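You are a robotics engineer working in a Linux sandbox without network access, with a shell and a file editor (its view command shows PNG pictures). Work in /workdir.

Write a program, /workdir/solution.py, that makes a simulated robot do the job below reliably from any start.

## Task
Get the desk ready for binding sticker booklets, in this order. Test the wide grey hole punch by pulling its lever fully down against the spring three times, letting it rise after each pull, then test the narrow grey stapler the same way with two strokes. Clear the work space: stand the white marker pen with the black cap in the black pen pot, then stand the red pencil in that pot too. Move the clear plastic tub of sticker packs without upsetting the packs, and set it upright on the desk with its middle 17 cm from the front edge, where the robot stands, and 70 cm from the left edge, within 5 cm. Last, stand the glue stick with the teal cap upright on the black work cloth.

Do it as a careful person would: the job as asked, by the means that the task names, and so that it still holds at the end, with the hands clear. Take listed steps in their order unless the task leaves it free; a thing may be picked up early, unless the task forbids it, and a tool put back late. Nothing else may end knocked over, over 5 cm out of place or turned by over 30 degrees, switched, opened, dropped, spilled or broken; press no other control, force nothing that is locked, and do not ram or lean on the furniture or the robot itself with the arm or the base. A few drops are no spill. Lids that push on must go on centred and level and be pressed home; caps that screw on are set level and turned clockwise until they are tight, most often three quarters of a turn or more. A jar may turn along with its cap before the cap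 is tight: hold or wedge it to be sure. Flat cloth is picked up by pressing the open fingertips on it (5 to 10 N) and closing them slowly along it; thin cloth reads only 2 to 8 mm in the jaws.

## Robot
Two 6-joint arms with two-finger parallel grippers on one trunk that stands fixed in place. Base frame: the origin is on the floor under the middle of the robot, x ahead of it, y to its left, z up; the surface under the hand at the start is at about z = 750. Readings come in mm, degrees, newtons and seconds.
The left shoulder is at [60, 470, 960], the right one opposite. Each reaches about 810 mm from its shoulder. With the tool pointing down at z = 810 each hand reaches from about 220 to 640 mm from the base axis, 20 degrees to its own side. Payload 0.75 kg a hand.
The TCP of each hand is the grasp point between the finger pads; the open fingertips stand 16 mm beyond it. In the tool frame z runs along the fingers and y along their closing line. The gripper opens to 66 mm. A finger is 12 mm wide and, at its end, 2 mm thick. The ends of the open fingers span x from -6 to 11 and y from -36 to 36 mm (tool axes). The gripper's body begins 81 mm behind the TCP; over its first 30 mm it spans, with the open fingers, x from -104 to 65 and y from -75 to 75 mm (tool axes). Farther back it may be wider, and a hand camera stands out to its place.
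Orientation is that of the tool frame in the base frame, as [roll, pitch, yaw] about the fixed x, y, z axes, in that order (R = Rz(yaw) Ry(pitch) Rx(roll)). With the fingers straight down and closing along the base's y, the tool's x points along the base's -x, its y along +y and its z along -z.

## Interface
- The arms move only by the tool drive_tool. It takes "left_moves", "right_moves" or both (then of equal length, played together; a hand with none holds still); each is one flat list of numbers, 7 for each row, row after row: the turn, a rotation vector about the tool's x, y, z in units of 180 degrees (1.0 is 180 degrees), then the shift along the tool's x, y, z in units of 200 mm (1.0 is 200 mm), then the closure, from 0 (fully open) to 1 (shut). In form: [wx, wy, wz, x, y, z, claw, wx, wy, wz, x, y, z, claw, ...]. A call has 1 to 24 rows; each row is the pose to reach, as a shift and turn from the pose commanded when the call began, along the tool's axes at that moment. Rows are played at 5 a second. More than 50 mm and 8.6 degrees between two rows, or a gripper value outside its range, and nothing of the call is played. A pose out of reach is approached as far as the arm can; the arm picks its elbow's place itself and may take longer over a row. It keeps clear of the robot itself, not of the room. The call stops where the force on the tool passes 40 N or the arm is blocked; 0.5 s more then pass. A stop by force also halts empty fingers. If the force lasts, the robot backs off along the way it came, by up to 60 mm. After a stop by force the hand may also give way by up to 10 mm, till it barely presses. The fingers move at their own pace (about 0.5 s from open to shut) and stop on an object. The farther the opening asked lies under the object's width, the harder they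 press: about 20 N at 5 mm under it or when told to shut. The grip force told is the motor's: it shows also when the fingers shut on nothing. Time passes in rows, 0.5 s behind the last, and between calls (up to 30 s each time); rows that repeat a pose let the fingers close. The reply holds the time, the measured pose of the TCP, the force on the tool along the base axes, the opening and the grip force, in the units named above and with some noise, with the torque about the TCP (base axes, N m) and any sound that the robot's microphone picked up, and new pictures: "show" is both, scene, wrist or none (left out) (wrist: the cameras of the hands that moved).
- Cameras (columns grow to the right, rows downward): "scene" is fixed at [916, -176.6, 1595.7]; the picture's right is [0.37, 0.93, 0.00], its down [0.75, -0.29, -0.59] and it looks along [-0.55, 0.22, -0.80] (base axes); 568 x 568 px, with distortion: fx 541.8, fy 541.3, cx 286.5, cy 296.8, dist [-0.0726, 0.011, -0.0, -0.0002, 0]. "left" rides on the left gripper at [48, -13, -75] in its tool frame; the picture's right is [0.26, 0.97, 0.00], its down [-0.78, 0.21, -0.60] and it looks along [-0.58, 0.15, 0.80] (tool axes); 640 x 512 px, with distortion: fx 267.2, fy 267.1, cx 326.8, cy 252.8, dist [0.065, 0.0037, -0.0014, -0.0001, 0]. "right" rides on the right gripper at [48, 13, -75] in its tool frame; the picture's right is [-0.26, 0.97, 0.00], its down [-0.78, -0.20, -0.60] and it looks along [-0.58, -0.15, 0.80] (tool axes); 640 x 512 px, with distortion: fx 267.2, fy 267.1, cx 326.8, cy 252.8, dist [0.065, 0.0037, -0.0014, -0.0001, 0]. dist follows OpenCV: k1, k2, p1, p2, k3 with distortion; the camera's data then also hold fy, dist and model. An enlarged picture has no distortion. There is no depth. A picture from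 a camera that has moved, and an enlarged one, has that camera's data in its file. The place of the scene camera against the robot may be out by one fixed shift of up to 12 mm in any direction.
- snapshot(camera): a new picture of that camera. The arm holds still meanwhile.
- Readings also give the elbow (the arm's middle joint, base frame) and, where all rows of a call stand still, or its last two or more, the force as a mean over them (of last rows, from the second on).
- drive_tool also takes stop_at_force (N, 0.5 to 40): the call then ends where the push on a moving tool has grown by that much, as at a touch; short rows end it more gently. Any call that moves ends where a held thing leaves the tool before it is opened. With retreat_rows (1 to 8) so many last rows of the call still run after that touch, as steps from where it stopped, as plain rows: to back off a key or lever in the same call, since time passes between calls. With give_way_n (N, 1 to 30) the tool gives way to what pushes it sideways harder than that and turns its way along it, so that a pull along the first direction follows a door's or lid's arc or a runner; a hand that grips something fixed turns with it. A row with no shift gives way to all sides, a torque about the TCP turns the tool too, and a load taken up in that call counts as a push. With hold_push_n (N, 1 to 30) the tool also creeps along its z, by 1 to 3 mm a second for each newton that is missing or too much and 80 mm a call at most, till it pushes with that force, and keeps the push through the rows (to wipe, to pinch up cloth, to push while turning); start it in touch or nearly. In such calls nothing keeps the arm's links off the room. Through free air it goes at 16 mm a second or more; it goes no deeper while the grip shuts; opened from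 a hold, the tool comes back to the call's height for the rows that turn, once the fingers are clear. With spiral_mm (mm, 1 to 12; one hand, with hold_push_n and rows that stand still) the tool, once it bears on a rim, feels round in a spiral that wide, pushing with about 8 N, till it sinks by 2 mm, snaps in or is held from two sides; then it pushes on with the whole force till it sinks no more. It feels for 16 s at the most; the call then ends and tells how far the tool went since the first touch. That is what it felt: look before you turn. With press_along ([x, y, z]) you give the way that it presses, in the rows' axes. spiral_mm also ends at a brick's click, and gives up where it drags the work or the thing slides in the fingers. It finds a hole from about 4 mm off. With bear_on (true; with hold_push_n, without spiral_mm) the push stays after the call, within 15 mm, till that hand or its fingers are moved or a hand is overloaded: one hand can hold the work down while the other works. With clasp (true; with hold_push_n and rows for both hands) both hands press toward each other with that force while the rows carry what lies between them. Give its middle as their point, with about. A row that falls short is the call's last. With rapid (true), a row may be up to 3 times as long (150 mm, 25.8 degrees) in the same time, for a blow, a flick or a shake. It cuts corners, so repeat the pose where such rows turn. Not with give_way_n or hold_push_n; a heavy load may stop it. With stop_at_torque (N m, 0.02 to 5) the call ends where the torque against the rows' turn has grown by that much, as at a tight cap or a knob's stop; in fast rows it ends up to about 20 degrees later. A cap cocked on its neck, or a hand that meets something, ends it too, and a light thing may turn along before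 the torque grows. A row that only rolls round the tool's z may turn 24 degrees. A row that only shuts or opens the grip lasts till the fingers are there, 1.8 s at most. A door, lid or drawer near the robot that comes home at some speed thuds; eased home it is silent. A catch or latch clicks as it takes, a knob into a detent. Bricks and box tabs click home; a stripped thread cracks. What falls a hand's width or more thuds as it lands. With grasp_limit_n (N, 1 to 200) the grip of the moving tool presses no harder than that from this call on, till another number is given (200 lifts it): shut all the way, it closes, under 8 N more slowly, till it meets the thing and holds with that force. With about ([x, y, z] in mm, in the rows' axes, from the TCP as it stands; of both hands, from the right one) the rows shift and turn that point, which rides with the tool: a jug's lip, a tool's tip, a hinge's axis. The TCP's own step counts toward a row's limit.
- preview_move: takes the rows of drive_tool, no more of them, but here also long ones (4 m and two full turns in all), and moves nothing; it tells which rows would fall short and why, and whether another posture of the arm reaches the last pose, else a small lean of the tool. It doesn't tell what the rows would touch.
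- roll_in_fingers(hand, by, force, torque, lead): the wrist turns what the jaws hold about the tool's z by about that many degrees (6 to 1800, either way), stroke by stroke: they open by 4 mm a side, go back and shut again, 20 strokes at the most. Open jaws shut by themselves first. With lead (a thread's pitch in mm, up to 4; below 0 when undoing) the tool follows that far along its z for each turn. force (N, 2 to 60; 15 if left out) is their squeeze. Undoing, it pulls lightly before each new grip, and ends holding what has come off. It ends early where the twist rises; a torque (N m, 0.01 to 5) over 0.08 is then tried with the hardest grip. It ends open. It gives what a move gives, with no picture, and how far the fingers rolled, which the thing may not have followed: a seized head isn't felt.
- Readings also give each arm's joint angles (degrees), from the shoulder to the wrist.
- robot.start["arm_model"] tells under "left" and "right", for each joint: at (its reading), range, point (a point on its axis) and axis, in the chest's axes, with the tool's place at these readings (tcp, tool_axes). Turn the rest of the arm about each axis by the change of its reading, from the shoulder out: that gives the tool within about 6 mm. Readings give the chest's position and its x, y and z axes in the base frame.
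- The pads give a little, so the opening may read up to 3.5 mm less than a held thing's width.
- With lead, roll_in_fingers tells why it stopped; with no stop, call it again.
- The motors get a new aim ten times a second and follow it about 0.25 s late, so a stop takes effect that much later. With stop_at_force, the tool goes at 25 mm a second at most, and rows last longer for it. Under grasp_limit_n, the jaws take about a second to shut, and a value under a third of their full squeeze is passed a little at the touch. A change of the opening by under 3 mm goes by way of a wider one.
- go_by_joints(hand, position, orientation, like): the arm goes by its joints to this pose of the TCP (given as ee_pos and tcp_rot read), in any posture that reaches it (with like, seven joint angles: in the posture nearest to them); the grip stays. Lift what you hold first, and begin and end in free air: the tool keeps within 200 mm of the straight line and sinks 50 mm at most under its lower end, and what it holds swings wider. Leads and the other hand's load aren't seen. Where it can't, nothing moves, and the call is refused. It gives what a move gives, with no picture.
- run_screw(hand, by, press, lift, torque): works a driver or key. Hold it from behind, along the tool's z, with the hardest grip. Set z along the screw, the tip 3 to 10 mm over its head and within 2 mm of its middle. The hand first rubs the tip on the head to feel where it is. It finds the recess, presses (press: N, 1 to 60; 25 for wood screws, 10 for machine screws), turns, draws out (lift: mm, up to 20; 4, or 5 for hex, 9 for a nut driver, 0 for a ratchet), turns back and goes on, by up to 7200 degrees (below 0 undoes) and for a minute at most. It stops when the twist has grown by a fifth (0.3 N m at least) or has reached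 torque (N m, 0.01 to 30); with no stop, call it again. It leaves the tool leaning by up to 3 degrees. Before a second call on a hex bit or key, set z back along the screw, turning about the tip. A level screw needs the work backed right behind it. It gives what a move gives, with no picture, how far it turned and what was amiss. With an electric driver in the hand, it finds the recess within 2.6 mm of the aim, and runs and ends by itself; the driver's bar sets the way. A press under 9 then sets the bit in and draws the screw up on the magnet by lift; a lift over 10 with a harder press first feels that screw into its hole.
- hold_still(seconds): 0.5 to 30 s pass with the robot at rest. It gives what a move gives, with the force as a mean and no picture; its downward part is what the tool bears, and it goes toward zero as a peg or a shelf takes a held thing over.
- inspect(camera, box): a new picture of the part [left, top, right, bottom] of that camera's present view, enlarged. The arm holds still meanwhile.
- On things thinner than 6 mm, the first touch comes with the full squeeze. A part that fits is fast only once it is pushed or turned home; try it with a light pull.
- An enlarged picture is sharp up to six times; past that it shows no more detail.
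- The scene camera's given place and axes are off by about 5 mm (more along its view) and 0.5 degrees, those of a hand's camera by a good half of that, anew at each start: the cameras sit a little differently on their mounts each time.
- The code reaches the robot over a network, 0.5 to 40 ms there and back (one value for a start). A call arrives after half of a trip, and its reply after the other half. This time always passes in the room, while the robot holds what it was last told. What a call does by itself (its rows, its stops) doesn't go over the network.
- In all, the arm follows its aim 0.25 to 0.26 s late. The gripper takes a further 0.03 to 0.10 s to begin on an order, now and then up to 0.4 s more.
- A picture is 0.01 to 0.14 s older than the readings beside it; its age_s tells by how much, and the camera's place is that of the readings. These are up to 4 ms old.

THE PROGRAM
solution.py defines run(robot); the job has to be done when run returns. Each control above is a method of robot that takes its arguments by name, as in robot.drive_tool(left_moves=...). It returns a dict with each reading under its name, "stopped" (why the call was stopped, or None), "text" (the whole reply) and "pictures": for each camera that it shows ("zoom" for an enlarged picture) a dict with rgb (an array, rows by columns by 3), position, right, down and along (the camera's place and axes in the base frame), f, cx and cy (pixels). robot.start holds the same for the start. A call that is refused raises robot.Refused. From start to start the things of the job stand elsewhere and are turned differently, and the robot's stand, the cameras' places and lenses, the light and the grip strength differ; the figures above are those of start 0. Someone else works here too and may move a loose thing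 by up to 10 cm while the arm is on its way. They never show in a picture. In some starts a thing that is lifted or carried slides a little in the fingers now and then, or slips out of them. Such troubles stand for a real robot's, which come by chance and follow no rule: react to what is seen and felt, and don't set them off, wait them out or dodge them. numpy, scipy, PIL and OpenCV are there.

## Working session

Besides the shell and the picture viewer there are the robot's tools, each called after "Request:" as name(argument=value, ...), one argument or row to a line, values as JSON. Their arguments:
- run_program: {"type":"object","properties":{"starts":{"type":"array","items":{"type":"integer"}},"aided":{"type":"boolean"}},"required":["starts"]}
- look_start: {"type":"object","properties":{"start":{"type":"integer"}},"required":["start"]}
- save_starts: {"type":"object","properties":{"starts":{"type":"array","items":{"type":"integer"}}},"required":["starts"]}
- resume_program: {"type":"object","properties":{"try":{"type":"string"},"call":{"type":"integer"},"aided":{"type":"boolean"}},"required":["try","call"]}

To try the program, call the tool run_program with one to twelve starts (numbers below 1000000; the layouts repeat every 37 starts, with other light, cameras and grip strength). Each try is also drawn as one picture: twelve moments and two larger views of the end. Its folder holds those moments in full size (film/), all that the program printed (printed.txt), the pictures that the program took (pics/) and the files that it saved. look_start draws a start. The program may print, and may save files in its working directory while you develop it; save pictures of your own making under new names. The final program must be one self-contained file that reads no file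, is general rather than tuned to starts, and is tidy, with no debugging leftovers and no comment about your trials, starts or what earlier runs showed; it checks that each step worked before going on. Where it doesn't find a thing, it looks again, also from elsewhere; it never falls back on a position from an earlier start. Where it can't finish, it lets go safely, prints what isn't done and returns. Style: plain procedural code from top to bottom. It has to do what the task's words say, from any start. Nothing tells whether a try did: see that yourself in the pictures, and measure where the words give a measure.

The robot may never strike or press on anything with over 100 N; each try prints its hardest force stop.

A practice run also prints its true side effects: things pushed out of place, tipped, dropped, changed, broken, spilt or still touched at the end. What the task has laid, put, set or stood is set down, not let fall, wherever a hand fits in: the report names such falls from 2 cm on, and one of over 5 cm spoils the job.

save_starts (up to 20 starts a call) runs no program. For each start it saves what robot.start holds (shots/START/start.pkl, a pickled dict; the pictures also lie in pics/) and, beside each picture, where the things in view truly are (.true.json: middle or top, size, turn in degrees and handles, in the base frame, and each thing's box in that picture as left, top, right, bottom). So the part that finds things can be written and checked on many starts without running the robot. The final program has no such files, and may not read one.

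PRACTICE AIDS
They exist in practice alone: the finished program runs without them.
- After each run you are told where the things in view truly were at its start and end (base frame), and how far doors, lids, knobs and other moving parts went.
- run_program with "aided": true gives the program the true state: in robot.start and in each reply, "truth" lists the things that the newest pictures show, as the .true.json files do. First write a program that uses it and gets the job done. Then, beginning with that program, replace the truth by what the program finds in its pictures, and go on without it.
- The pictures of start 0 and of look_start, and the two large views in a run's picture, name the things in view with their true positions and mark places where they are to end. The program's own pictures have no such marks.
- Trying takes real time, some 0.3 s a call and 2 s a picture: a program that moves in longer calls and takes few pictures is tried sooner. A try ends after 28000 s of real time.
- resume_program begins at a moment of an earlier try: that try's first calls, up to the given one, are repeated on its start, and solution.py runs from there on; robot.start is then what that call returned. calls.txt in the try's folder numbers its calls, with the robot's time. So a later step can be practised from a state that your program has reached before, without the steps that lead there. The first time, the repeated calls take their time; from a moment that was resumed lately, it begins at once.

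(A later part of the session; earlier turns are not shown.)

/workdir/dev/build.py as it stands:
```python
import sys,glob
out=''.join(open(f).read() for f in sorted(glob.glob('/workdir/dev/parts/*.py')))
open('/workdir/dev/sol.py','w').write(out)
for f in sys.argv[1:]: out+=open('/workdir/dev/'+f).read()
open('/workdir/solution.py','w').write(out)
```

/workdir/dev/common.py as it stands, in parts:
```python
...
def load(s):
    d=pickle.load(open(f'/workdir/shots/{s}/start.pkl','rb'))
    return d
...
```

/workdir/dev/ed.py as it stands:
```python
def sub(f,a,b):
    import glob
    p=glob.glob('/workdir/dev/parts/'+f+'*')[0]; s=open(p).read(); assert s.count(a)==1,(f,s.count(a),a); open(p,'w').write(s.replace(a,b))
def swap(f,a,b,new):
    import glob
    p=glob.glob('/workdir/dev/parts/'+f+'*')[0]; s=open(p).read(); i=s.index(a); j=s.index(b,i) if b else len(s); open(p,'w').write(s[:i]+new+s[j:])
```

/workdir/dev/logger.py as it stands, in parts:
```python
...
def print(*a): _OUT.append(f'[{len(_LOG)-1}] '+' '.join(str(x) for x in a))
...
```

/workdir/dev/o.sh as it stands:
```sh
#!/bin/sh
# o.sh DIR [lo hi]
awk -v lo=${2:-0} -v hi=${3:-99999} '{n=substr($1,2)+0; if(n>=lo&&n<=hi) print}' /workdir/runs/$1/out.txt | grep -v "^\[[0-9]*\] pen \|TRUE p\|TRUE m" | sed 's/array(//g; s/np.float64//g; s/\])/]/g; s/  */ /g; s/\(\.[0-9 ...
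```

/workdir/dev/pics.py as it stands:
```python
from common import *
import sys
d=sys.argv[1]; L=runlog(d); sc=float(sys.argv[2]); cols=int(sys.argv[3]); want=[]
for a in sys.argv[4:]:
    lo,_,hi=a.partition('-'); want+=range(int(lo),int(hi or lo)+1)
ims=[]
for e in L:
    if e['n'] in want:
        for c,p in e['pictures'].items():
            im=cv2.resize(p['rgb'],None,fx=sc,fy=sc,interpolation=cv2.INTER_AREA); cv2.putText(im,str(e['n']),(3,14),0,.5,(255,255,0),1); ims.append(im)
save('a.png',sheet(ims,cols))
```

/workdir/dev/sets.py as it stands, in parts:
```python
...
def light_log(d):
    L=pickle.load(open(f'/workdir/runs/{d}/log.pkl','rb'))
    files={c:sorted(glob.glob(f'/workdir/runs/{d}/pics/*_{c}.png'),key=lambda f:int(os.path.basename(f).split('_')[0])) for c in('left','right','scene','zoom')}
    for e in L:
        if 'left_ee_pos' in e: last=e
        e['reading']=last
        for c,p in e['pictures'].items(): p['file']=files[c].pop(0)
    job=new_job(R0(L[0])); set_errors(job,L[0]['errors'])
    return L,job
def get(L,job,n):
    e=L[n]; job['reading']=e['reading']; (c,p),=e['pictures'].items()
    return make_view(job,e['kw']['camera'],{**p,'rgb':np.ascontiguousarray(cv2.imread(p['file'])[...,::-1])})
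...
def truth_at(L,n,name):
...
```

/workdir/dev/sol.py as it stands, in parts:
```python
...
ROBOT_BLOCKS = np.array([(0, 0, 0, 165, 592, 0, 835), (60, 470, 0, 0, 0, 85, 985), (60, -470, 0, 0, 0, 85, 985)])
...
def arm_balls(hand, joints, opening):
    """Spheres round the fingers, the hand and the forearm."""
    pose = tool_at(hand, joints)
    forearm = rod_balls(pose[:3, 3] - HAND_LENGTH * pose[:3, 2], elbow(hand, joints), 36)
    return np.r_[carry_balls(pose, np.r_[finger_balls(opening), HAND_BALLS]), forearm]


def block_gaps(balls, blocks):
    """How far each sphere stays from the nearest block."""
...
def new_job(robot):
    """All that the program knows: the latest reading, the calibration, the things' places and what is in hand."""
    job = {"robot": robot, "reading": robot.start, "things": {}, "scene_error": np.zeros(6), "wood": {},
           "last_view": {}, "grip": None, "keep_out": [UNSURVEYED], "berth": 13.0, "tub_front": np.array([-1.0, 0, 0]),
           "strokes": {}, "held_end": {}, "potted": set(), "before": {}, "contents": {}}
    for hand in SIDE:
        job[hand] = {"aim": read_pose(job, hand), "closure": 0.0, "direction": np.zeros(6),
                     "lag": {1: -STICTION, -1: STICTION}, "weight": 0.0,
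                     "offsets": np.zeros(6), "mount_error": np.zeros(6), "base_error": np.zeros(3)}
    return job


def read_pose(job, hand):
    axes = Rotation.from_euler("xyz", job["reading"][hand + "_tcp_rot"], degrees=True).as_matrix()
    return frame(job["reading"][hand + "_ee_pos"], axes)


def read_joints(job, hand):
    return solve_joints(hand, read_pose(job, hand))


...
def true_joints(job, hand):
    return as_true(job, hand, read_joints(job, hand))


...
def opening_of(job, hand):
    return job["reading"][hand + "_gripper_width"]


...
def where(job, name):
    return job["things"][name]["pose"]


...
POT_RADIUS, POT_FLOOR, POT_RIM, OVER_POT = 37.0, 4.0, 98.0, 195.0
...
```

View /workdir/runs/023_start35/film.png

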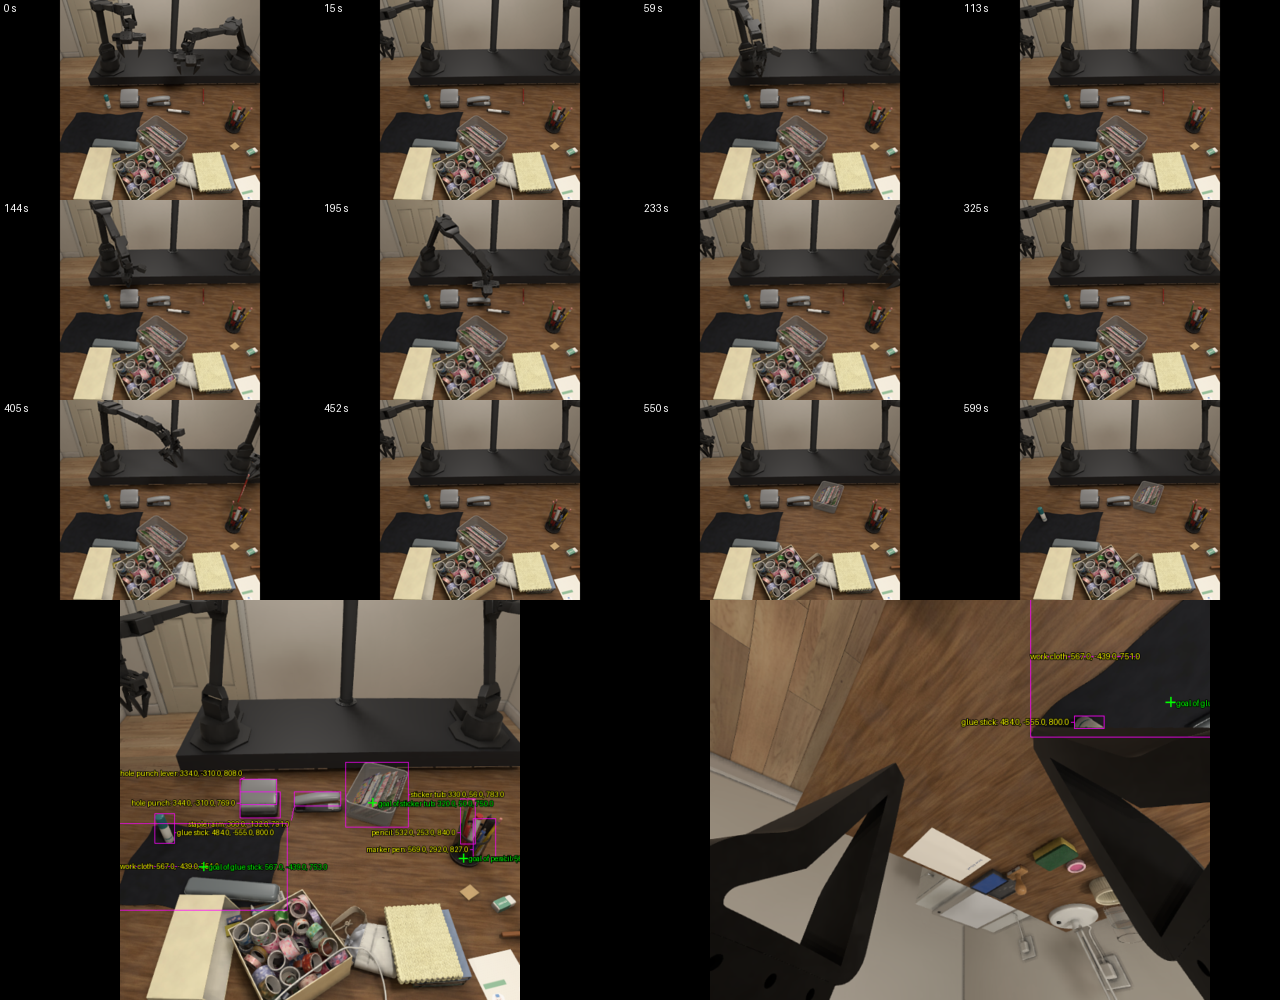

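```bash
cd /workdir/dev; cat > t50.py <<'E'
import pickle,glob,sys,numpy as np
for d in sorted(sum([glob.glob('../runs/'+p) for p in sys.argv[1:]],[])):
    try: L=pickle.load(open(d+'/log.pkl','rb'))
    except Exception: continue
    first=[t for e in L[:40] for t in e.get('truth',[]) if t['name']=='marker pen' and t['centre'][2]>800]
    pots=[t for e in L for t in e.get('truth',[]) if t['name']=='pen pot' and 'top' in t]
    ms=[t for e in L for t in e.get('truth',[]) if t['name']=='marker pen' and first and np.linalg.norm(np.subtract(t['centre'],first[0]['centre']))>12]
    if ms and pots: m=ms[-1]; print(d[8:],'r %.0f'%np.linalg.norm(np.subtract(m['centre'],pots[-1]['top'])[:2]),m['foot_top_z'],m['tilt'],end=' | ')
E
python3 t50.py '017_*' '018_*' '019_*' '023_*'; python3 pics.py 023_start35 1 2 147 148; ./o.sh 023_start35 147 148 | cut -c1-100;  ./o.sh 023_start54 110 175 | grep -v "pen \(yellow\|blue\|red\|green\|dark\)" | cut -c1-150
```

```text
017_start10 r 6 [754.0, 889.0] 90 | 017_start12 r 6 [754.0, 889.0] 90 | 017_start13 r 25 [754.0, 889.0] 90 | 017_start25 r 10 [754.0, 889.0] 90 | 017_start26 r 4 [754.0, 889.0] 90 | 017_start3 r 3 [754.0, 889.0] 90 | 017_start7 r 4 [753.0, 891.0] 92 | 017_start8 r 24 [752.0, 890.0] 101 | 018_start11 r 6 [754.0, 889.0] 90 | 018_start15 r 13 [754.0, 889.0] 90 | 018_start16 r 8 [754.0, 889.0] 90 | 018_start17 r 9 [754.0, 889.0] 90 | 018_start18 r 7 [754.0, 889.0] 90 | 018_start19 r 7 [754.0, 889.0] 90 | 018_start20 r 6 [754.0, 889.0] 90 | 018_start21 r 7 [754.0, 889.0] 90 | 019_start23 r 210 [749.0, 771.0] 90 | 019_start24 r 4 [754.0, 889.0] 90 | 019_start26 r 4 [754.0, 889.0] 90 | 019_start27 r 7 [754.0, 889.0] 90 | 019_start28 r 302 [750.0, 768.0] 0 | 019_start29 r 8 [754.0, 889.0] 90 | 019_start30 r 140 [750.0, 768.0] 0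 | 019_start33 r 8 [754.0, 889.0] 90 | 019_start36 r 6 [754.0, 889.0] 90 | 023_start23 r 4 [754.0, 889.0] 90 | 023_start28 r 10 [754.0, 889.0] 90 | 023_start30 r 6 [754.0, 889.0] 90 | 023_start35 r 26 [759.0, 895.0] 90 | 023_start40 r 6 [754.0, 889.0] 90 | 023_start54 r 7 [754.0, 889.0] 90 | [148] fit ['pen pot'] [563.9 268.4 750. ] 0 [0.91, 0.3, 0.91, 0.91]
[148] top red marker [-15.2 3.4 136.8] [ 0.2 0.2 -57.3] 1.2
[148] top marker [ 6.9 26.8 142.5] [ -7.5 -0.8 -56.8] 0.29
[113] fit ['marker'] [457.4 191.9 759. ] -112 [0.53, 0.49, 0.41, 0.53]
[113] last look marker [ 0. 0. -1.7] [-1.2 -0.5 0. ] 0.51 0.53
[115] take marker ([-0.1, -0.1, -0.1], [1.3, 1.1, 0.9]) 19.0 [-5.2, 1.2, 4.5]
[119] entry ((6.82), [21. , 19.5, 0. ], 19.0, -42) 720
[124] fit ['pen pot'] [617.4 365.7 750. ] 0 [0.89, 0.43, 0.29, 0.9]
[124] held True [5.8] [6.1] ([-0. , 0.8, 0. ], [ 1.6, -0.1, -2.2]) tip [639.2 381.1 940.8] axis [ 0.1 -0.9]
[133] held True [5.3] [7.1] ([ 0. , -0.6, -0.3], [2.7, 0.1, 0.1]) tip [638.7 386.6 900.2] axis [-0.1 0.7]
[133] at [ 0.3 1.4 -2.8] [0.5, 0.0, -6.9]
[133] pot [8.6] [-0.3 -0.6 0. ]
[136] held True [5.4] [7.5] ([ 0. , -0.2, -0.2], [ 0.3, -0.2, 0.1]) tip [639.5 386.9 876.5] axis [0.2 0.4]
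[136] at [1.1 1.8 0.5] [23.8, -1.2, 3.5]
[136] pot [8.7] [-0.2 -0.3 0. ]
[140] held True [4.7] [7.7] ([ 0. , -0.4, -0.2], [-1.9, -0.4, 0.5]) tip [638.8 387. 850. ] axis [-0.1 0.5]
[140] at [0.4 1.9 2. ] [3.6, 0.0, 5.7]
[140] pot [8.2] [-0.3 -0.9 0. ]
[141] stage [11.9 -3.9 95.1] [11.7, 0.4, 20.0]
[144] fit ['pen pot'] [617.7 365.2 750. ] 0 [0.91, 0.32, 0.91, 0.91]
[144] top red marker [ 20. -1.4 136.6] [-11.7 9.2 -55.3] 1.07
[144] entry ((3.07), [-7.5, -4.5, 0. ], 19.0, 6) 684
[149] fit ['pen pot'] [617.9 365.7 750. ] 0 [0.91, 0.9, 0.47, 0.91]
[149] held True [4.9] [6.6] ([ 0.1, -3.7, 0.9], [-3.5, 1.4, 4.9]) tip [595.6 355.6 931. ] axis [-5.3 -0.6]
[153] held True [4.8] [7.] ([-0. , -0. , -0.1], [ 3. , -0.1, 0.2]) tip [609.9 361.8 901.1] axis [-0. 0.]
[153] at [-0.5 0.6 -1.9] [19.2, -5.2, 4.0]
[153] pot [9.1] [-0.1 -0.3 0. ]
[160] held True [4.6] [7.4] ([0. , 0.1, 0.1], [-0.6, -0.2, -0.2]) tip [609.7 362.7 876.5] axis [-0. 0.1]
[160] at [-0.6 1.5 0.5] [0.1, 1.2, -8.5]
[160] pot [8.6] [-0.1 -0. 0. ]
[165] held True [4.7] [8.2] ([ 0. , -0.1, -0.3], [-0.3, -0.3, 0.1]) tip [609.5 360.7 848.7] axis [-0.4 -0. ]
[165] at [-0.9 -0.4 0.7] [0.0, 0.0, -8.8]
[165] pot [8.5] [-0.3 -0.2 0. ]
[166] stage [-1.2 1.8 70.2] [2.0, 0.1, 6.8]
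[167] stage [ 0.3 -0.5 44.2] [2.2, 0.7, 6.5]
[168] bottom [ 1.3 -0.1 20.1] [3.1, -2.8, 6.6]
```

View /workdir/viz/a.png

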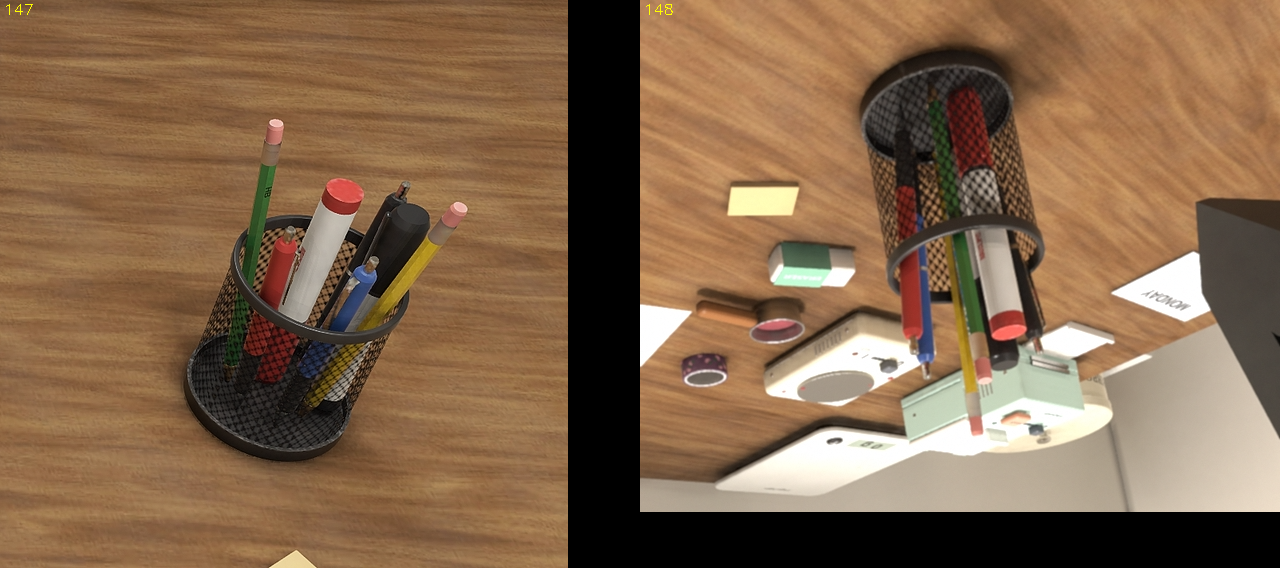

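```bash
cd /workdir/dev; cat > e4.py <<'E'
from ed import sub,swap
sub('70','''    gaps, chosen = np.minimum(gaps, POT_RADIUS - np.linalg.norm(spots, axis=1)) - radius, []
''','''    to_wall = POT_RADIUS - np.linalg.norm(spots, axis=1) - radius
    gaps, chosen = np.where(to_wall > 2.5, np.minimum(gaps - radius, to_wall), -99), []
''')
sub('85','''    """A spot well inside the cloth, clear of the things and within easy reach."""''','''    """A spot well inside the cloth and toward its middle, clear of the things and within easy reach."""''')
sub('85','''    cost = reach / 20 + np.maximum(reach - 510, 0) / 2 + 1e3 * (margins < 25)
''','''    off_middle = np.linalg.norm(spots - np.average(spots, axis=0, weights=margins), axis=1)
    cost = off_middle / 8 + np.maximum(reach - 500, 0) / 2 + 1e3 * (margins < 25)
''')
E
python3 e4.py; python3 build.py logger.py
```

```text
(no output)
```

Request:
run_program(
  starts=[111,112,113,115,116,117],
  aided=true,
)

```text
start 111: the program ran to its end; ended at 631 s after 298 calls; force stops 0; side effects: none; picture: runs/024_start111/film.png
truly, at the start (base frame, mm): hole punch lever middle [330.0, -60.0, 808.0], turned to -0.0 degrees (shut 0.0, open 16.0); stapler arm middle [360.0, 119.0, 791.0], turned to -0.0 degrees (shut 0.0, open 9.0); marker pen middle [421.0, 214.0, 759.0], turned -102.0 degrees; pen pot top [524.0, 351.0, 754.0], turned -131.0 degrees; pencil middle [325.0, 366.0, 754.0], turned -59.0 degrees; sticker tub middle [639.0, 127.0, 783.0], turned -135.0 degrees; desk front strip top [275.0, 100.0, 750.0], turned -90.0 degrees; glue stick middle [332.0, -181.0, 798.0], turned 101.0 degrees; work cloth middle [567.0, -189.0, 751.0]; hole punch middle [340.0, -60.0, 769.0], turned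 -90.0 degrees; stapler middle [360.0, 120.0, 766.0], turned -90.0 degrees; pen middle [505.0, 331.0, 825.0], turned 51.0 degrees; pen middle [496.0, 355.0, 825.0], turned -11.0 degrees; pencil middle [534.0, 321.0, 839.0], turned 110.0 degrees; pencil middle [513.0, 381.0, 839.0], turned -69.0 degrees; pen middle [551.0, 345.0, 825.0], turned 165.0 degrees
truly, at the end (base frame, mm): hole punch lever middle [331.0, -60.0, 808.0], turned to -0.0 degrees (shut 0.0, open 16.0); stapler arm middle [361.0, 117.0, 791.0], turned to -0.0 degrees (shut 0.0, open 9.0); marker pen middle [514.0, 349.0, 821.0], turned 46.0 degrees; pencil middle [491.0, 339.0, 840.0], turned 3.0 degrees; sticker tub middle [337.0, 304.0, 783.0], turned -17.0 degrees; desk front strip top [275.0, 100.0, 750.0], turned -90.0 degrees; glue stick middle [499.0, -223.0, 800.0], turned 104.0 degrees; work cloth middle [567.0, -189.0, 751.0]; dot sticker pack middle [336.0, 349.0, 787.0], turned -17.0 degrees; dot sticker pack middle [332.0, 345.0, 783.0], turned -17.0 degrees; pencil middle [510.0, 380.0, 839.0], turned -66.0 degrees; vine sticker pack middle [349.0, 344.0, 785.0], turned -17.0 degrees; letter sheet middle [530.0, -765.0, 750.0]; pen middle [493.0, 354.0, 824.0], turned -10.0 degrees; thank-you sticker pack middle [326.0, 318.0, 786.0], turned -17.0 degrees; bunny sticker book middle [354.0, 329.0, 779.0], turned -17.0 degrees
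truly, parts that move: hole punch lever turns from 0 (shut) to 16 (open) degrees: -0 at the start, -0 to 16 on the way, -0 at the end; stapler arm turns from 0 (shut) to 9 (open) degrees: -0 at the start, -0 to 9 on the way, -0 at the end; pen case lid turns from 0 (shut) to 115 (open) degrees: -0 at the start, -0 to -0 on the way, -0 at the end; resin lamp switch slides from 0 (shut) to 12 (open) mm: 0 at the start, 0 to 0 on the way, 0 at the end

start 112: the program ran to its end; ended at 848 s after 391 calls; force stops 0; side effects: none; picture: runs/024_start112/film.png
truly, at the start (base frame, mm): hole punch lever middle [330.0, -110.0, 808.0], turned to -0.0 degrees (shut 0.0, open 16.0); stapler arm middle [360.0, 69.0, 791.0], turned to -0.0 degrees (shut 0.0, open 9.0); marker pen middle [438.0, 181.0, 759.0], turned 87.0 degrees; pen pot top [591.0, 324.0, 754.0], turned -83.0 degrees; pencil middle [342.0, 354.0, 754.0], turned -176.0 degrees; sticker tub middle [639.0, 77.0, 783.0], turned -135.0 degrees; desk front strip top [275.0, 50.0, 750.0], turned -90.0 degrees; glue stick middle [363.0, -256.0, 798.0], turned -128.0 degrees; work cloth middle [567.0, -239.0, 751.0]; hole punch middle [340.0, -110.0, 769.0], turned -90.0 degrees; stapler middle [360.0, 70.0, 766.0], turned -90.0 degrees; pencil middle [562.0, 336.0, 839.0], turned -21.0 degrees; pen middle [569.0, 306.0, 825.0], turned 37.0 degrees; pen middle [594.0, 296.0, 825.0], turned 99.0 degrees; pencil middle [621.0, 312.0, 839.0], turned 158.0 degrees; marker pen middle [591.0, 341.0, 821.0], turned 23.0 degrees
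truly, at the end (base frame, mm): hole punch lever middle [333.0, -110.0, 808.0], turned to -0.0 degrees (shut 0.0, open 16.0); stapler arm middle [360.0, 68.0, 791.0], turned to -0.0 degrees (shut 0.0, open 9.0); marker pen middle [600.0, 322.0, 821.0], turned -70.0 degrees; pencil middle [585.0, 293.0, 839.0], turned 139.0 degrees; sticker tub middle [330.0, 252.0, 783.0], turned -156.0 degrees; desk front strip top [275.0, 50.0, 750.0], turned -90.0 degrees; glue stick middle [519.0, -274.0, 800.0], turned -120.0 degrees; work cloth middle [567.0, -239.0, 751.0]; letter sheet middle [530.0, -815.0, 750.0]; pond sticker pack middle [318.0, 303.0, 770.0], turned -156.0 degrees; lilac sticker pack middle [317.0, 302.0, 769.0], turned -156.0 degrees; moon sticker pack middle [345.0, 301.0, 774.0], turned -156.0 degrees; night sticker pack middle [318.0, 299.0, 770.0], turned -156.0 degrees; tulip sticker pack middle [318.0, 291.0, 775.0], turned -156.0 degrees; rosebud sticker pack middle [315.0, 287.0, 776.0], turned -156.0 degrees; sprig sticker pack middle [320.0, 285.0, 775.0], turned -156.0 degrees
truly, parts that move: hole punch lever turns from 0 (shut) to 16 (open) degrees: -0 at the start, -0 to 16 on the way, -0 at the end; stapler arm turns from 0 (shut) to 9 (open) degrees: -0 at the start, -0 to 9 on the way, -0 at the end; pen case lid turns from 0 (shut) to 115 (open) degrees: -0 at the start, -0 to -0 on the way, -0 at the end; resin lamp switch slides from 0 (shut) to 12 (open) mm: 0 at the start, 0 to 0 on the way, 0 at the end

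start 113: the program ran to its end; ended at 472 s after 206 calls; force stops 0; side effects: none; picture: runs/024_start113/film.png
truly, at the start (base frame, mm): hole punch lever middle [280.0, -60.0, 808.0], turned to -0.0 degrees (shut 0.0, open 16.0); stapler arm middle [310.0, 119.0, 791.0], turned to -0.0 degrees (shut 0.0, open 9.0); marker pen middle [394.0, 231.0, 759.0], turned -127.0 degrees; pen pot top [524.0, 505.0, 754.0], turned -117.0 degrees; pencil middle [252.0, 437.0, 754.0], turned -60.0 degrees; sticker tub middle [589.0, 127.0, 783.0], turned -135.0 degrees; desk front strip top [225.0, 100.0, 750.0], turned -90.0 degrees; glue stick middle [300.0, -161.0, 798.0], turned 136.0 degrees; work cloth middle [517.0, -189.0, 751.0]; hole punch middle [290.0, -60.0, 769.0], turned -90.0 degrees; stapler middle [310.0, 120.0, 766.0], turned -90.0 degrees; pen middle [495.0, 502.0, 825.0], turned 3.0 degrees; pen middle [510.0, 480.0, 825.0], turned 65.0 degrees; pencil middle [506.0, 532.0, 839.0], turned -55.0 degrees; pencil middle [542.0, 478.0, 839.0], turned 124.0 degrees; marker pen middle [533.0, 519.0, 821.0], turned -11.0 degrees
truly, at the end (base frame, mm): hole punch lever middle [281.0, -60.0, 808.0], turned to -0.0 degrees (shut 0.0, open 16.0); stapler arm middle [310.0, 118.0, 791.0], turned to -0.0 degrees (shut 0.0, open 9.0); marker pen middle [520.0, 499.0, 821.0], turned 30.0 degrees; pen pot top [524.0, 505.0, 754.0], turned -117.0 degrees; pencil middle [178.0, 369.0, 754.0], turned -65.0 degrees; sticker tub middle [589.0, 127.0, 783.0], turned -135.0 degrees; desk front strip top [225.0, 100.0, 750.0], turned -90.0 degrees; glue stick middle [300.0, -161.0, 798.0], turned 136.0 degrees; work cloth middle [517.0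, -189.0, 751.0]; pencil middle [506.0, 532.0, 839.0], turned -55.0 degrees; pen middle [495.0, 502.0, 824.0], turned 3.0 degrees; pen middle [510.0, 480.0, 825.0], turned 65.0 degrees; marker pen middle [533.0, 519.0, 821.0], turned -10.0 degrees; pencil middle [542.0, 478.0, 839.0], turned 124.0 degrees; pen middle [552.0, 506.0, 825.0], turned 179.0 degrees; pen pot middle [524.0, 505.0, 799.0], turned -117.0 degrees
truly, parts that move: hole punch lever turns from 0 (shut) to 16 (open) degrees: -0 at the start, -0 to 16 on the way, -0 at the end; stapler arm turns from 0 (shut) to 9 (open) degrees: -0 at the start, -0 to 9 on the way, -0 at the end; pen case lid turns from 0 (shut) to 115 (open) degrees: -0 at the start, -0 to -0 on the way, -0 at the end

start 115: the program ran to its end; ended at 638 s after 308 calls; force stops 0; side effects: none; picture: runs/024_start115/film.png
truly, at the start (base frame, mm): hole punch lever middle [330.0, -110.0, 808.0], turned to -0.0 degrees (shut 0.0, open 16.0); stapler arm middle [360.0, 69.0, 791.0], turned to -0.0 degrees (shut 0.0, open 9.0); marker pen middle [449.0, 245.0, 759.0], turned -78.0 degrees; pen pot top [569.0, 400.0, 754.0], turned -98.0 degrees; pencil middle [244.0, 285.0, 754.0], turned 133.0 degrees; sticker tub middle [639.0, 77.0, 783.0], turned -135.0 degrees; desk front strip top [275.0, 50.0, 750.0], turned -90.0 degrees; glue stick middle [378.0, -215.0, 798.0], turned 40.0 degrees; work cloth middle [567.0, -239.0, 751.0]; hole punch middle [340.0, -110.0, 769.0], turned -90.0 degrees; stapler middle [360.0, 70.0, 766.0], turned -90.0 degrees; pen middle [543.0, 388.0, 825.0], turned 22.0 degrees; pen middle [564.0, 372.0, 825.0], turned 84.0 degrees; pencil middle [544.0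, 419.0, 839.0], turned -36.0 degrees; pencil middle [594.0, 380.0, 839.0], turned 143.0 degrees; marker pen middle [574.0, 416.0, 821.0], turned 8.0 degrees
truly, at the end (base frame, mm): hole punch lever middle [333.0, -110.0, 808.0], turned to -0.0 degrees (shut 0.0, open 16.0); stapler arm middle [360.0, 68.0, 791.0], turned to -0.0 degrees (shut 0.0, open 9.0); marker pen middle [570.0, 394.0, 821.0], turned 27.0 degrees; pen pot top [569.0, 400.0, 754.0], turned -98.0 degrees; pencil middle [549.0, 374.0, 840.0], turned 67.0 degrees; sticker tub middle [326.0, 248.0, 783.0], turned -168.0 degrees; desk front strip top [275.0, 50.0, 750.0], turned -90.0 degrees; glue stick middle [494.0, -237.0, 800.0], turned 37.0 degrees; work cloth middle [567.0, -239.0, 751.0]; pencil middle [544.0, 419.0, 839.0], turned -36.0 degrees; pen middle [543.0, 388.0, 824.0], turned 21.0 degrees; index card middle [490.0, 840.0, 751.0], turned -87.0 degrees; letter sheet middle [530.0, -815.0, 750.0]; pond sticker pack middle [325.0, 300.0, 773.0], turned -168.0 degrees; lilac sticker pack middle [323.0, 299.0, 771.0], turned -168.0 degrees; marker pen middle [574.0, 416.0, 821.0], turned 8.0 degrees
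truly, parts that move: hole punch lever turns from 0 (shut) to 16 (open) degrees: -0 at the start, -0 to 16 on the way, -0 at the end; stapler arm turns from 0 (shut) to 9 (open) degrees: -0 at the start, -0 to 9 on the way, -0 at the end; pen case lid turns from 0 (shut) to 115 (open) degrees: -0 at the start, -0 to -0 on the way, -0 at the end

start 116: the program ran to its end; ended at 639 s after 302 calls; force stops 0; side effects: none; picture: runs/024_start116/film.png
truly, at the start (base frame, mm): hole punch lever middle [280.0, -160.0, 808.0], turned to -0.0 degrees (shut 0.0, open 16.0); stapler arm middle [310.0, 19.0, 791.0], turned to -0.0 degrees (shut 0.0, open 9.0); marker pen middle [346.0, 199.0, 759.0], turned -114.0 degrees; pen pot top [495.0, 313.0, 754.0], turned 82.0 degrees; pencil middle [321.0, 325.0, 754.0], turned 4.0 degrees; sticker tub middle [589.0, 27.0, 783.0], turned -135.0 degrees; desk front strip top [225.0, 0.0, 750.0], turned -90.0 degrees; glue stick middle [340.0, -280.0, 798.0], turned 54.0 degrees; work cloth middle [517.0, -289.0, 751.0]; hole punch middle [290.0, -160.0, 769.0], turned -90.0 degrees; stapler middle [310.0, 20.0, 766.0], turned -90.0 degrees; pen middle [469.0, 303.0, 825.0], turned 18.0 degrees; pencil middle [470.0, 333.0, 839.0], turned -37.0 degrees; pencil middle [520.0, 294.0, 839.0], turned 144.0 degrees; marker pen middle [491.0, 297.0, 821.0], turned -172.0 degrees; pen middle [500.0, 341.0, 825.0], turned -96.0 degrees
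truly, at the end (base frame, mm): hole punch lever middle [283.0, -160.0, 808.0], turned to -0.0 degrees (shut 0.0, open 16.0); stapler arm middle [310.0, 18.0, 791.0], turned to -0.0 degrees (shut 0.0, open 9.0); marker pen middle [499.0, 318.0, 821.0], turned 41.0 degrees; pen pot top [495.0, 313.0, 754.0], turned 82.0 degrees; pencil middle [507.0, 283.0, 840.0], turned 114.0 degrees; sticker tub middle [296.0, 224.0, 783.0], turned -71.0 degrees; desk front strip top [225.0, 0.0, 750.0], turned -90.0 degrees; glue stick middle [340.0, -280.0, 798.0], turned 54.0 degrees; work cloth middle [517.0, -289.0, 751.0]; index card middle [440.0, 790.0, 751.0], turned -87.0 degrees; pencil middle [470.0, 332.0, 839.0], turned -37.0 degrees; pen middle [469.0, 303.0, 825.0], turned 18.0 degrees; letter sheet middle [480.0, -865.0, 750.0]; index card middle [560.0, 790.0, 751.0], turned -90.0 degrees; pen middle [521.0, 325.0, 824.0], turned -158.0 degrees
truly, parts that move: hole punch lever turns from 0 (shut) to 16 (open) degrees: -0 at the start, -0 to 16 on the way, -0 at the end; stapler arm turns from 0 (shut) to 9 (open) degrees: -0 at the start, -0 to 9 on the way, -0 at the end; pen case lid turns from 0 (shut) to 115 (open) degrees: -0 at the start, -0 to -0 on the way, -0 at the end; resin lamp switch slides from 0 (shut) to 12 (open) mm: 0 at the start, 0 to 0 on the way, 0 at the end

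start 117: the program ran to its end; ended at 670 s after 338 calls; force stops 0; side effects: none; picture: runs/024_start117/film.png
truly, at the start (base frame, mm): hole punch lever middle [330.0, -310.0, 808.0], turned to -0.0 degrees (shut 0.0, open 16.0); stapler arm middle [360.0, -131.0, 791.0], turned to -0.0 degrees (shut 0.0, open 9.0); marker pen middle [468.0, -88.0, 759.0], turned 81.0 degrees; pencil middle [318.0, 105.0, 754.0], turned 124.0 degrees; sticker tub middle [639.0, -123.0, 783.0], turned -135.0 degrees; desk front strip top [275.0, -150.0, 750.0], turned -90.0 degrees; glue stick middle [355.0, -410.0, 798.0], turned 153.0 degrees; work cloth middle [567.0, -439.0, 751.0]; stapler middle [360.0, -130.0, 766.0], turned -90.0 degrees; pencil middle [584.0, 148.0, 839.0], turned -26.0 degrees; pen middle [588.0, 118.0, 825.0], turned 32.0 degrees; pen middle [612.0, 106.0, 825.0], turned 94.0 degrees; hole punch middle [340.0, -310.0, 769.0], turned -90.0 degrees; marker pen middle [614.0, 151.0, 821.0], turned 19.0 degrees; pencil middle [640.0, 119.0, 839.0], turned 153.0 degrees; pen pot middle [612.0, 134.0, 799.0], turned -88.0 degrees
truly, at the end (base frame, mm): hole punch lever middle [333.0, -310.0, 808.0], turned to -0.0 degrees (shut 0.0, open 16.0); stapler arm middle [360.0, -132.0, 791.0], turned to -0.0 degrees (shut 0.0, open 9.0); marker pen middle [619.0, 128.0, 821.0], turned -22.0 degrees; pencil middle [629.0, 106.0, 840.0], turned -83.0 degrees; sticker tub middle [317.0, 62.0, 783.0], turned -73.0 degrees; desk front strip top [275.0, -150.0, 750.0], turned -90.0 degrees; glue stick middle [541.0, -456.0, 800.0], turned 156.0 degrees; work cloth middle [567.0, -439.0, 751.0]; hole punch middle [344.0, -310.0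, 769.0], turned -90.0 degrees
truly, parts that move: hole punch lever turns from 0 (shut) to 16 (open) degrees: -0 at the start, -0 to 16 on the way, -0 at the end; stapler arm turns from 0 (shut) to 9 (open) degrees: -0 at the start, -0 to 9 on the way, -0 at the end; pen case lid turns from 0 (shut) to 115 (open) degrees: -0 at the start, -0 to -0 on the way, -0 at the end; print key slides from 0 (shut) to 2 (open) mm: -0 at the start, -0 to -0 on the way, -0 at the end; wax warmer switch slides from 0 (shut) to 12 (open) mm: 0 at the start, 0 to 0 on the way, 0 at the end
```

```bash
cd /workdir/dev; F='pen \(yellow\|blue\|red\|green\|dark\)\|^\[[0-9]*\] *$'; ./o.sh 024_start113 150 210 | grep -v "$F" | cut -c1-150 | head -30; echo; ./o.sh 024_start116 205 310 | grep -v "$F" | cut -c1-200 | head -60; grep -h Trouble ../runs/024_start11[1257]/out.txt
```

```text
[156] fit ['pencil'] [184.2 437.1 754. ] 116 [0.78, 0.76, 0.68, 0.0]
[159] fit ['pencil'] [184.9 361.3 754. ] 116 [0.75, 0.63, 0.55, 0.16]
[162] fit ['pencil'] [184.2 366.3 754. ] 114 [0.91, 0.65, 0.84, 0.91]
[164] Trouble: the hand was stopped over the pencil.
[172] fit ['pen pot'] [526.5 507.9 750. ] 0 [0.92, 0.27, 0.27, 0.92]
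[172] top red marker [ 9.8 11.6 139.7] [ 1. -0.6 -57.3] 1.07
[172] top marker [ -2.3 -6.4 137.6] [ -2.5 2.2 -57.2] 0.36
[172] Trouble: no hand gets at the pencil.
[180] fit ['pen pot'] [526.6 507.9 750. ] 0 [0.91, 0.5, 0.27, 0.91]
[180] top red marker [ 9.7 11.7 139.7] [ 1.3 -0.5 -57.3] 1.07
[180] top marker [ -2.6 -6.5 137.9] [ -1.9 1.8 -57.2] 0.37
[180] Trouble: no hand gets at the pencil.
[188] fit ['pen pot'] [526.8 507.6 750. ] 0 [0.91, 0.6, 0.25, 0.91]
[188] top red marker [ 9.4 12.2 139.1] [ 1.2 -0.4 -57.3] 1.05
[188] top marker [ -2.7 -6.1 137.4] [ -2.7 2.2 -57.2] 0.36
[188] Trouble: no hand gets at the pencil.
[196] fit ['pen pot'] [526.5 507.9 750. ] 0 [0.9, 0.4, 0.26, 0.9]
[196] top red marker [ 9.9 11.6 139.5] [ 1. -0.5 -57.3] 1.07
[196] top marker [ -1.6 -7.1 138.8] [ 1.1 -0.8 -57.3] 0.32
[196] Trouble: no hand gets at the pencil.
[204] fit ['pen pot'] [526.5 508. 750. ] 0 [0.91, 0.28, 0.26, 0.91]
[204] top red marker [ 9.6 11.6 139.4] [ 1.3 -0.3 -57.3] 1.03
[204] top marker [ -2.4 -6.5 137.8] [ -2.7 2.4 -57.2] 0.36
[204] Trouble: no hand gets at the pencil.
[206] Not done: standing the pencil in the pen pot, moving the tub, standing the glue stick on the cloth.

[210] fit ['pencil'] [339.7 319.3 754. ] -150 [0.89, 0.72, 0.68, 0.89]
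[210] last look pencil [ 0. 0. -0.3] [ 2.9 -0.2 0. ] 0.88 0.89
[212] take pencil ([ 0.6, -0.3, -0.5], [-1.2, -3.1, 0.1]) 6.5 [0.8, -3.2, 7.6]
[216] entry ((31.82), [ 10.5, -25.5, 0. ], 8.0, 0) 1116
[221] fit ['pen pot'] [496.7 310.5 750. ] 0 [0.82, 0.58, 0.29, 0.82]
[221] held True [9.] [9.5] ([ 0. , -0.5, -0.3], [-0. , -0.7, 1.9]) tip [508.9 280.8 943.4] axis [0.5 1.2]
[225] held True [9.] [9.5] ([-0. , -0.1, 0. ], [1.1, 0.3, 0. ]) tip [507.2 283.6 903.9] axis [-0. -0.]
[225] at [-0.1 -1.4 0.9] [1.8, -0.1, 6.2]
[225] pot [8.1] [-0.2 0.2 0. ]
[228] held True [9.] [9.3] ([ 0. , -0. , 0.1], [-0.8, -0. , -0.4]) tip [507.8 284.6 875.1] axis [0. 0.]
[228] at [ 0.5 -0.4 -0.9] [0.3, -2.7, 5.1]
[228] pot [8.1] [ 0.1 -0.1 0. ]
[231] held True [8.6] [9.1] ([0. , 0.1, 0.1], [ 0.2, -0.1, 0.3]) tip [508. 286.1 849.4] axis [-0.3 -0.3]
[231] at [0.8 1.1 1.4] [1.4, 0.5, 5.6]
[231] pot [8.1] [0.1 0.1 0. ]
[232] stage [-0.3 -0.5 69.5] [0.4, -1.5, 5.1]
[233] stage [-1.6 -1.6 43.5] [3.0, -1.6, 7.2]
[234] bottom [0.7 1. 8.9] [-10.3, 9.6, 3.3]
[242] fit ['pen pot'] [496.8 310.1 750. ] 0 [0.85, 0.67, 0.32, 0.85]
[242] top red marker [ -5.8 -11.7 136.7] [ 0.3 0.2 -57.3] 1.02
[242] top marker [ 4.4 4.8 138.2] [ -0.6 -1. -57.3] 0.28
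[242] pencil top 0.69
[247] fit ['tub'] [590.3 24.2 750. ] 45 [0.91, 0.46, 0.45, 0.91]
[247] off [ 318.1 -171.2 0. ]
[247] TRUE sticker tub [589.0, 27.0, 783.0] yaw -135.0 tilt 0 [750.0, 816.0]
[252] fit ['tub'] [590.3 24.5 750. ] 45 [0.93, 0.48, 0.37, 0.93]
[257] fit ['tub'] [590.4 24.4 750. ] 45 [0.94, 0.45, 0.36, 0.94]
[257] last look tub [ 0. 0. -0.] [-0.1 -0.1 0. ] 0.93 0.94
[259] pulled [-92.2 91.6 0. ] [-82.8 79.3 0. ] 5.35 None [12.1, -13.5, -7.2]
[265] fit ['tub'] [506.8 104.4 750. ] 44 [1.05, 0.47, 0.33, 1.05]
[265] way left 16 24 1267 gap 3 [39 38 38 34 30 27 26 20 14 17 22 24 26 27 28 27 24 24 19 19 18 17 15 14 14] end 23.90 66 reach 485
[270] fit ['tub'] [506.7 104.3 750. ] 44 [1.05, 0.45, 0.5, 1.05]
[270] last look tub [0. 0. 0.] [-0.1 0. 0. ] 1.05 1.05
[272] take tub ([ 0.1, 0.1, -0.1], [1. , 0.6, 0.4]) 1.9 [3.9, -2.8, 8.3]
[273] lifted [-1.6 0.8 -7.1] [10.9, -8.3, -14.5]
[273] TRUE sticker tub [501.0, 108.0, 789.0] yaw -136.0 tilt 2 [753.0, 825.0]
[274] carry [ 1.2 -0.1 -3. ] [437.1 127.1 763. ] 86.32 2.2
[274] TRUE sticker tub [435.0, 129.0, 794.0] yaw -94.0 tilt 2 [757.0, 830.0]
[275] carry [ 1.6 -1.9 -0.8] [358.4 211.5 765.9] 127.92 2.2
[275] TRUE sticker tub [356.0, 213.0, 796.0] yaw -52.0 tilt 2 [759.0, 833.0]
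[276] carry [ 2. -2.2 2.2] [299.3 221.4 769.1] 110.21 2.2
[276] TRUE sticker tub [297.0, 223.0, 800.0] yaw -70.0 tilt 2 [764.0, 836.0]
[280] down ([-0.3, -0.1, 0.7], [-1. , 0.6, 1. ]) [2.4, -5.0, 2.7]
[280] TRUE sticker tub [296.0, 223.0, 783.0] yaw -71.0 tilt 0 [750.0, 817.0]
[280] TRUE glue stick [340.0, -280.0, 798.0] yaw 54.0 tilt 0 [750.0, 847.0]
[287] fit ['tub'] [298.4 219.9 750. ] 109 [0.92, 0.48, 0.49, 0.92]
[287] off [26.1 24.5 0. ]
[287] TRUE sticker tub [296.0, 224.0, 783.0] yaw -71.0 tilt 0 [750.0, 816.0]
[287] Trouble: the tub does not stand at its goal.
[290] fit ['tub'] [298.5 219.9 750. ] 109 [0.93, 0.5, 0.55, 0.93]
[290] off [26.2 24.5 0. ]
[290] TRUE sticker tub [296.0, 224.0, 783.0] yaw -71.0 tilt 0 [750.0, 816.0]
[290] Trouble: no hand gets at the tub.
[293] fit ['tub'] [298.5 219.9 750. ] 109 [0.93, 0.49, 0.55, 0.93]
[293] off [26.2 24.5 0. ]
[293] TRUE sticker tub [296.0, 224.0, 783.0] yaw -71.0 tilt 0 [750.0, 816.0]
[293] Trouble: no hand gets at the tub.
[296] fit ['tub'] [298.5 220. 750. ] 109 [0.93, 0.49, 0.55, 0.93]
[296] off [26.2 24.6 0. ]
[296] TRUE sticker tub [296.0, 224.0, 783.0] yaw -71.0 tilt 0 [750.0, 816.0]
[112] Trouble: the marker is not in the fingers.
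[140] Trouble: the marker is not in the fingers.
[248] Trouble: the pencil has been moved.
```

```bash
cd /workdir/dev; python3 - <<'E'
from sets import *
L,job=light_log('024_start113')
for e in L[157:167]:
    job['reading']=e['reading']; q=read_joints(job,'left'); b=arm_balls('left',q,opening_of(job,'left')); g=block_gaps(b,ROBOT_BLOCKS); a=e['aim']['left']
    print(e['n'],e['call'],e['stack'][-4:-1],e['reading']['left_ee_pos'],read_pose(job,'left')[:3,2].round(2).tolist(),'gap %.1f'%g.min(),g.argmin(),'true gap %.1f'%block_gaps(arm_balls('left',true_joints(job,'left'),opening_of(job,'left')),ROBOT_BLOCKS).min(),q.round(), e['text'][:330].replace('\n',' ') if 'out of' in e.get('text','') else '')
print(job['left']['offsets'],job['left']['base_error'])
for n in(155,156,158,159): print(n,truth_at(L,n,'pencil')[0][:3,3])
E
cat t16.py | head -30; python3 pics.py 024_start113 0.8 3 156 161 162
```

```text
157 drive_tool ['approach', 'travel', 'follow'] [217.7, 376.8, 821.5] [-0.23, -0.17, -0.96] gap 11.6 24 true gap 10.3 [ 16.  -3. 149.  19.  45. -57.] 
158 snapshot ['take_by_end', 'approach', 'close_views'] [217.7, 376.8, 821.5] [-0.23, -0.17, -0.96] gap 11.6 24 true gap 10.3 [ 16.  -3. 149.  19.  45. -57.] 
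159 inspect ['take_by_end', 'approach', 'close_views'] [217.7, 376.8, 821.5] [-0.23, -0.17, -0.96] gap 11.6 24 true gap 10.3 [ 16.  -3. 149.  19.  45. -57.] 
160 drive_tool ['approach', 'travel', 'follow'] [217.2, 305.2, 820.7] [-0.25, -0.16, -0.96] gap 11.2 24 true gap 10.7 [ 33.   2. 143.  23.  44. -44.] 
161 snapshot ['take_by_end', 'approach', 'close_views'] [217.2, 305.2, 820.7] [-0.25, -0.16, -0.96] gap 11.2 24 true gap 10.7 [ 33.   2. 143.  23.  44. -44.] 
162 inspect ['take_by_end', 'approach', 'close_views'] [217.2, 305.2, 820.7] [-0.25, -0.16, -0.96] gap 11.2 24 true gap 10.7 [ 33.   2. 143.  23.  44. -44.] 
163 drive_tool ['take_rod', 'take', 'set_fingers'] [215.9, 302.3, 820.7] [-0.25, -0.16, -0.96] gap 24.2 25 true gap 24.3 [ 33.   3. 142.  23.  44. -42.] 
164 drive_tool ['take', 'move', 'follow'] [210.7, 305.8, 787.1] [-0.26, -0.16, -0.95] gap 15.1 26 true gap 14.5 [ 33.   9. 144.  27.  37. -49.] clock: 360.9 left_ee_pos: [210.7, 305.8, 787.1] left_tcp_rot: [-162.4, 0.0, 121.1] left_ft_force: [2.7, -2.6, 7.7] left_wrist_torque: [0.13, 0.34, -0.18] left_gripper_width: 28.3 left_grasp_force: 0.1 left_joint angles: [33.4, 9.6, 0.0, 143.9, 26.6, 37.4, -48.4] left_elbow: [149.1, 409.5, 1245.6] left hand out of reach, approach
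165 drive_tool ['park', 'travel', 'follow'] [341.4, 443.1, 917.0] [-0.05, -0.24, -0.97] gap 136.0 39 true gap 135.9 [ -4.  -5. 125.  15.  64. -22.] 
166 drive_tool ['park', 'travel', 'follow'] [288.3, 615.4, 1048.2] [0.06, -0.09, -0.99] gap 180.1 7 true gap 182.5 [-37. -17. 110.   6.  87.  -0.] 
[ 1.1  0.4 -0.  -4.4 -0.8 -1.2] [ 0.  -2.7  2.5]
155 [252. 437. 754.]
156 [252. 437. 754.]
158 [252. 437. 754.]
159 [252. 437. 754.]
from t6 import *
import sys
M=float(sys.argv[1])

for s in range(37):
    job=layout(s); job["berth"]=M; o='%2d'%s
    B=where(job,'pen pot')[:3,3]+195*UP; hand=min(SIDE,key=lambda side:np.linalg.norm(shoulder(side)-B))
    for n in('hole punch','stapler'):
        try: plan_press(job,n)
        except RuntimeError: o+=' PRESSFAIL'
    for n in('marker','pencil'):
        g=best_end_grip(job,n,hand,where(job,n),B)
        if g and g[0]>=KINDS[n]['good_grip']: o+=' | %s %3.0f lean %2.0f'%(n[0],g[0],angle_between(g[1][:3,2],-UP))
        else:
            r=plan_relay(job,n,hand,B); o+=' | %s relay(%s) %s'%(n[0],g and round(g[0]),r and r[0])
        del job['things'][n]
    print(o,flush=True)
```

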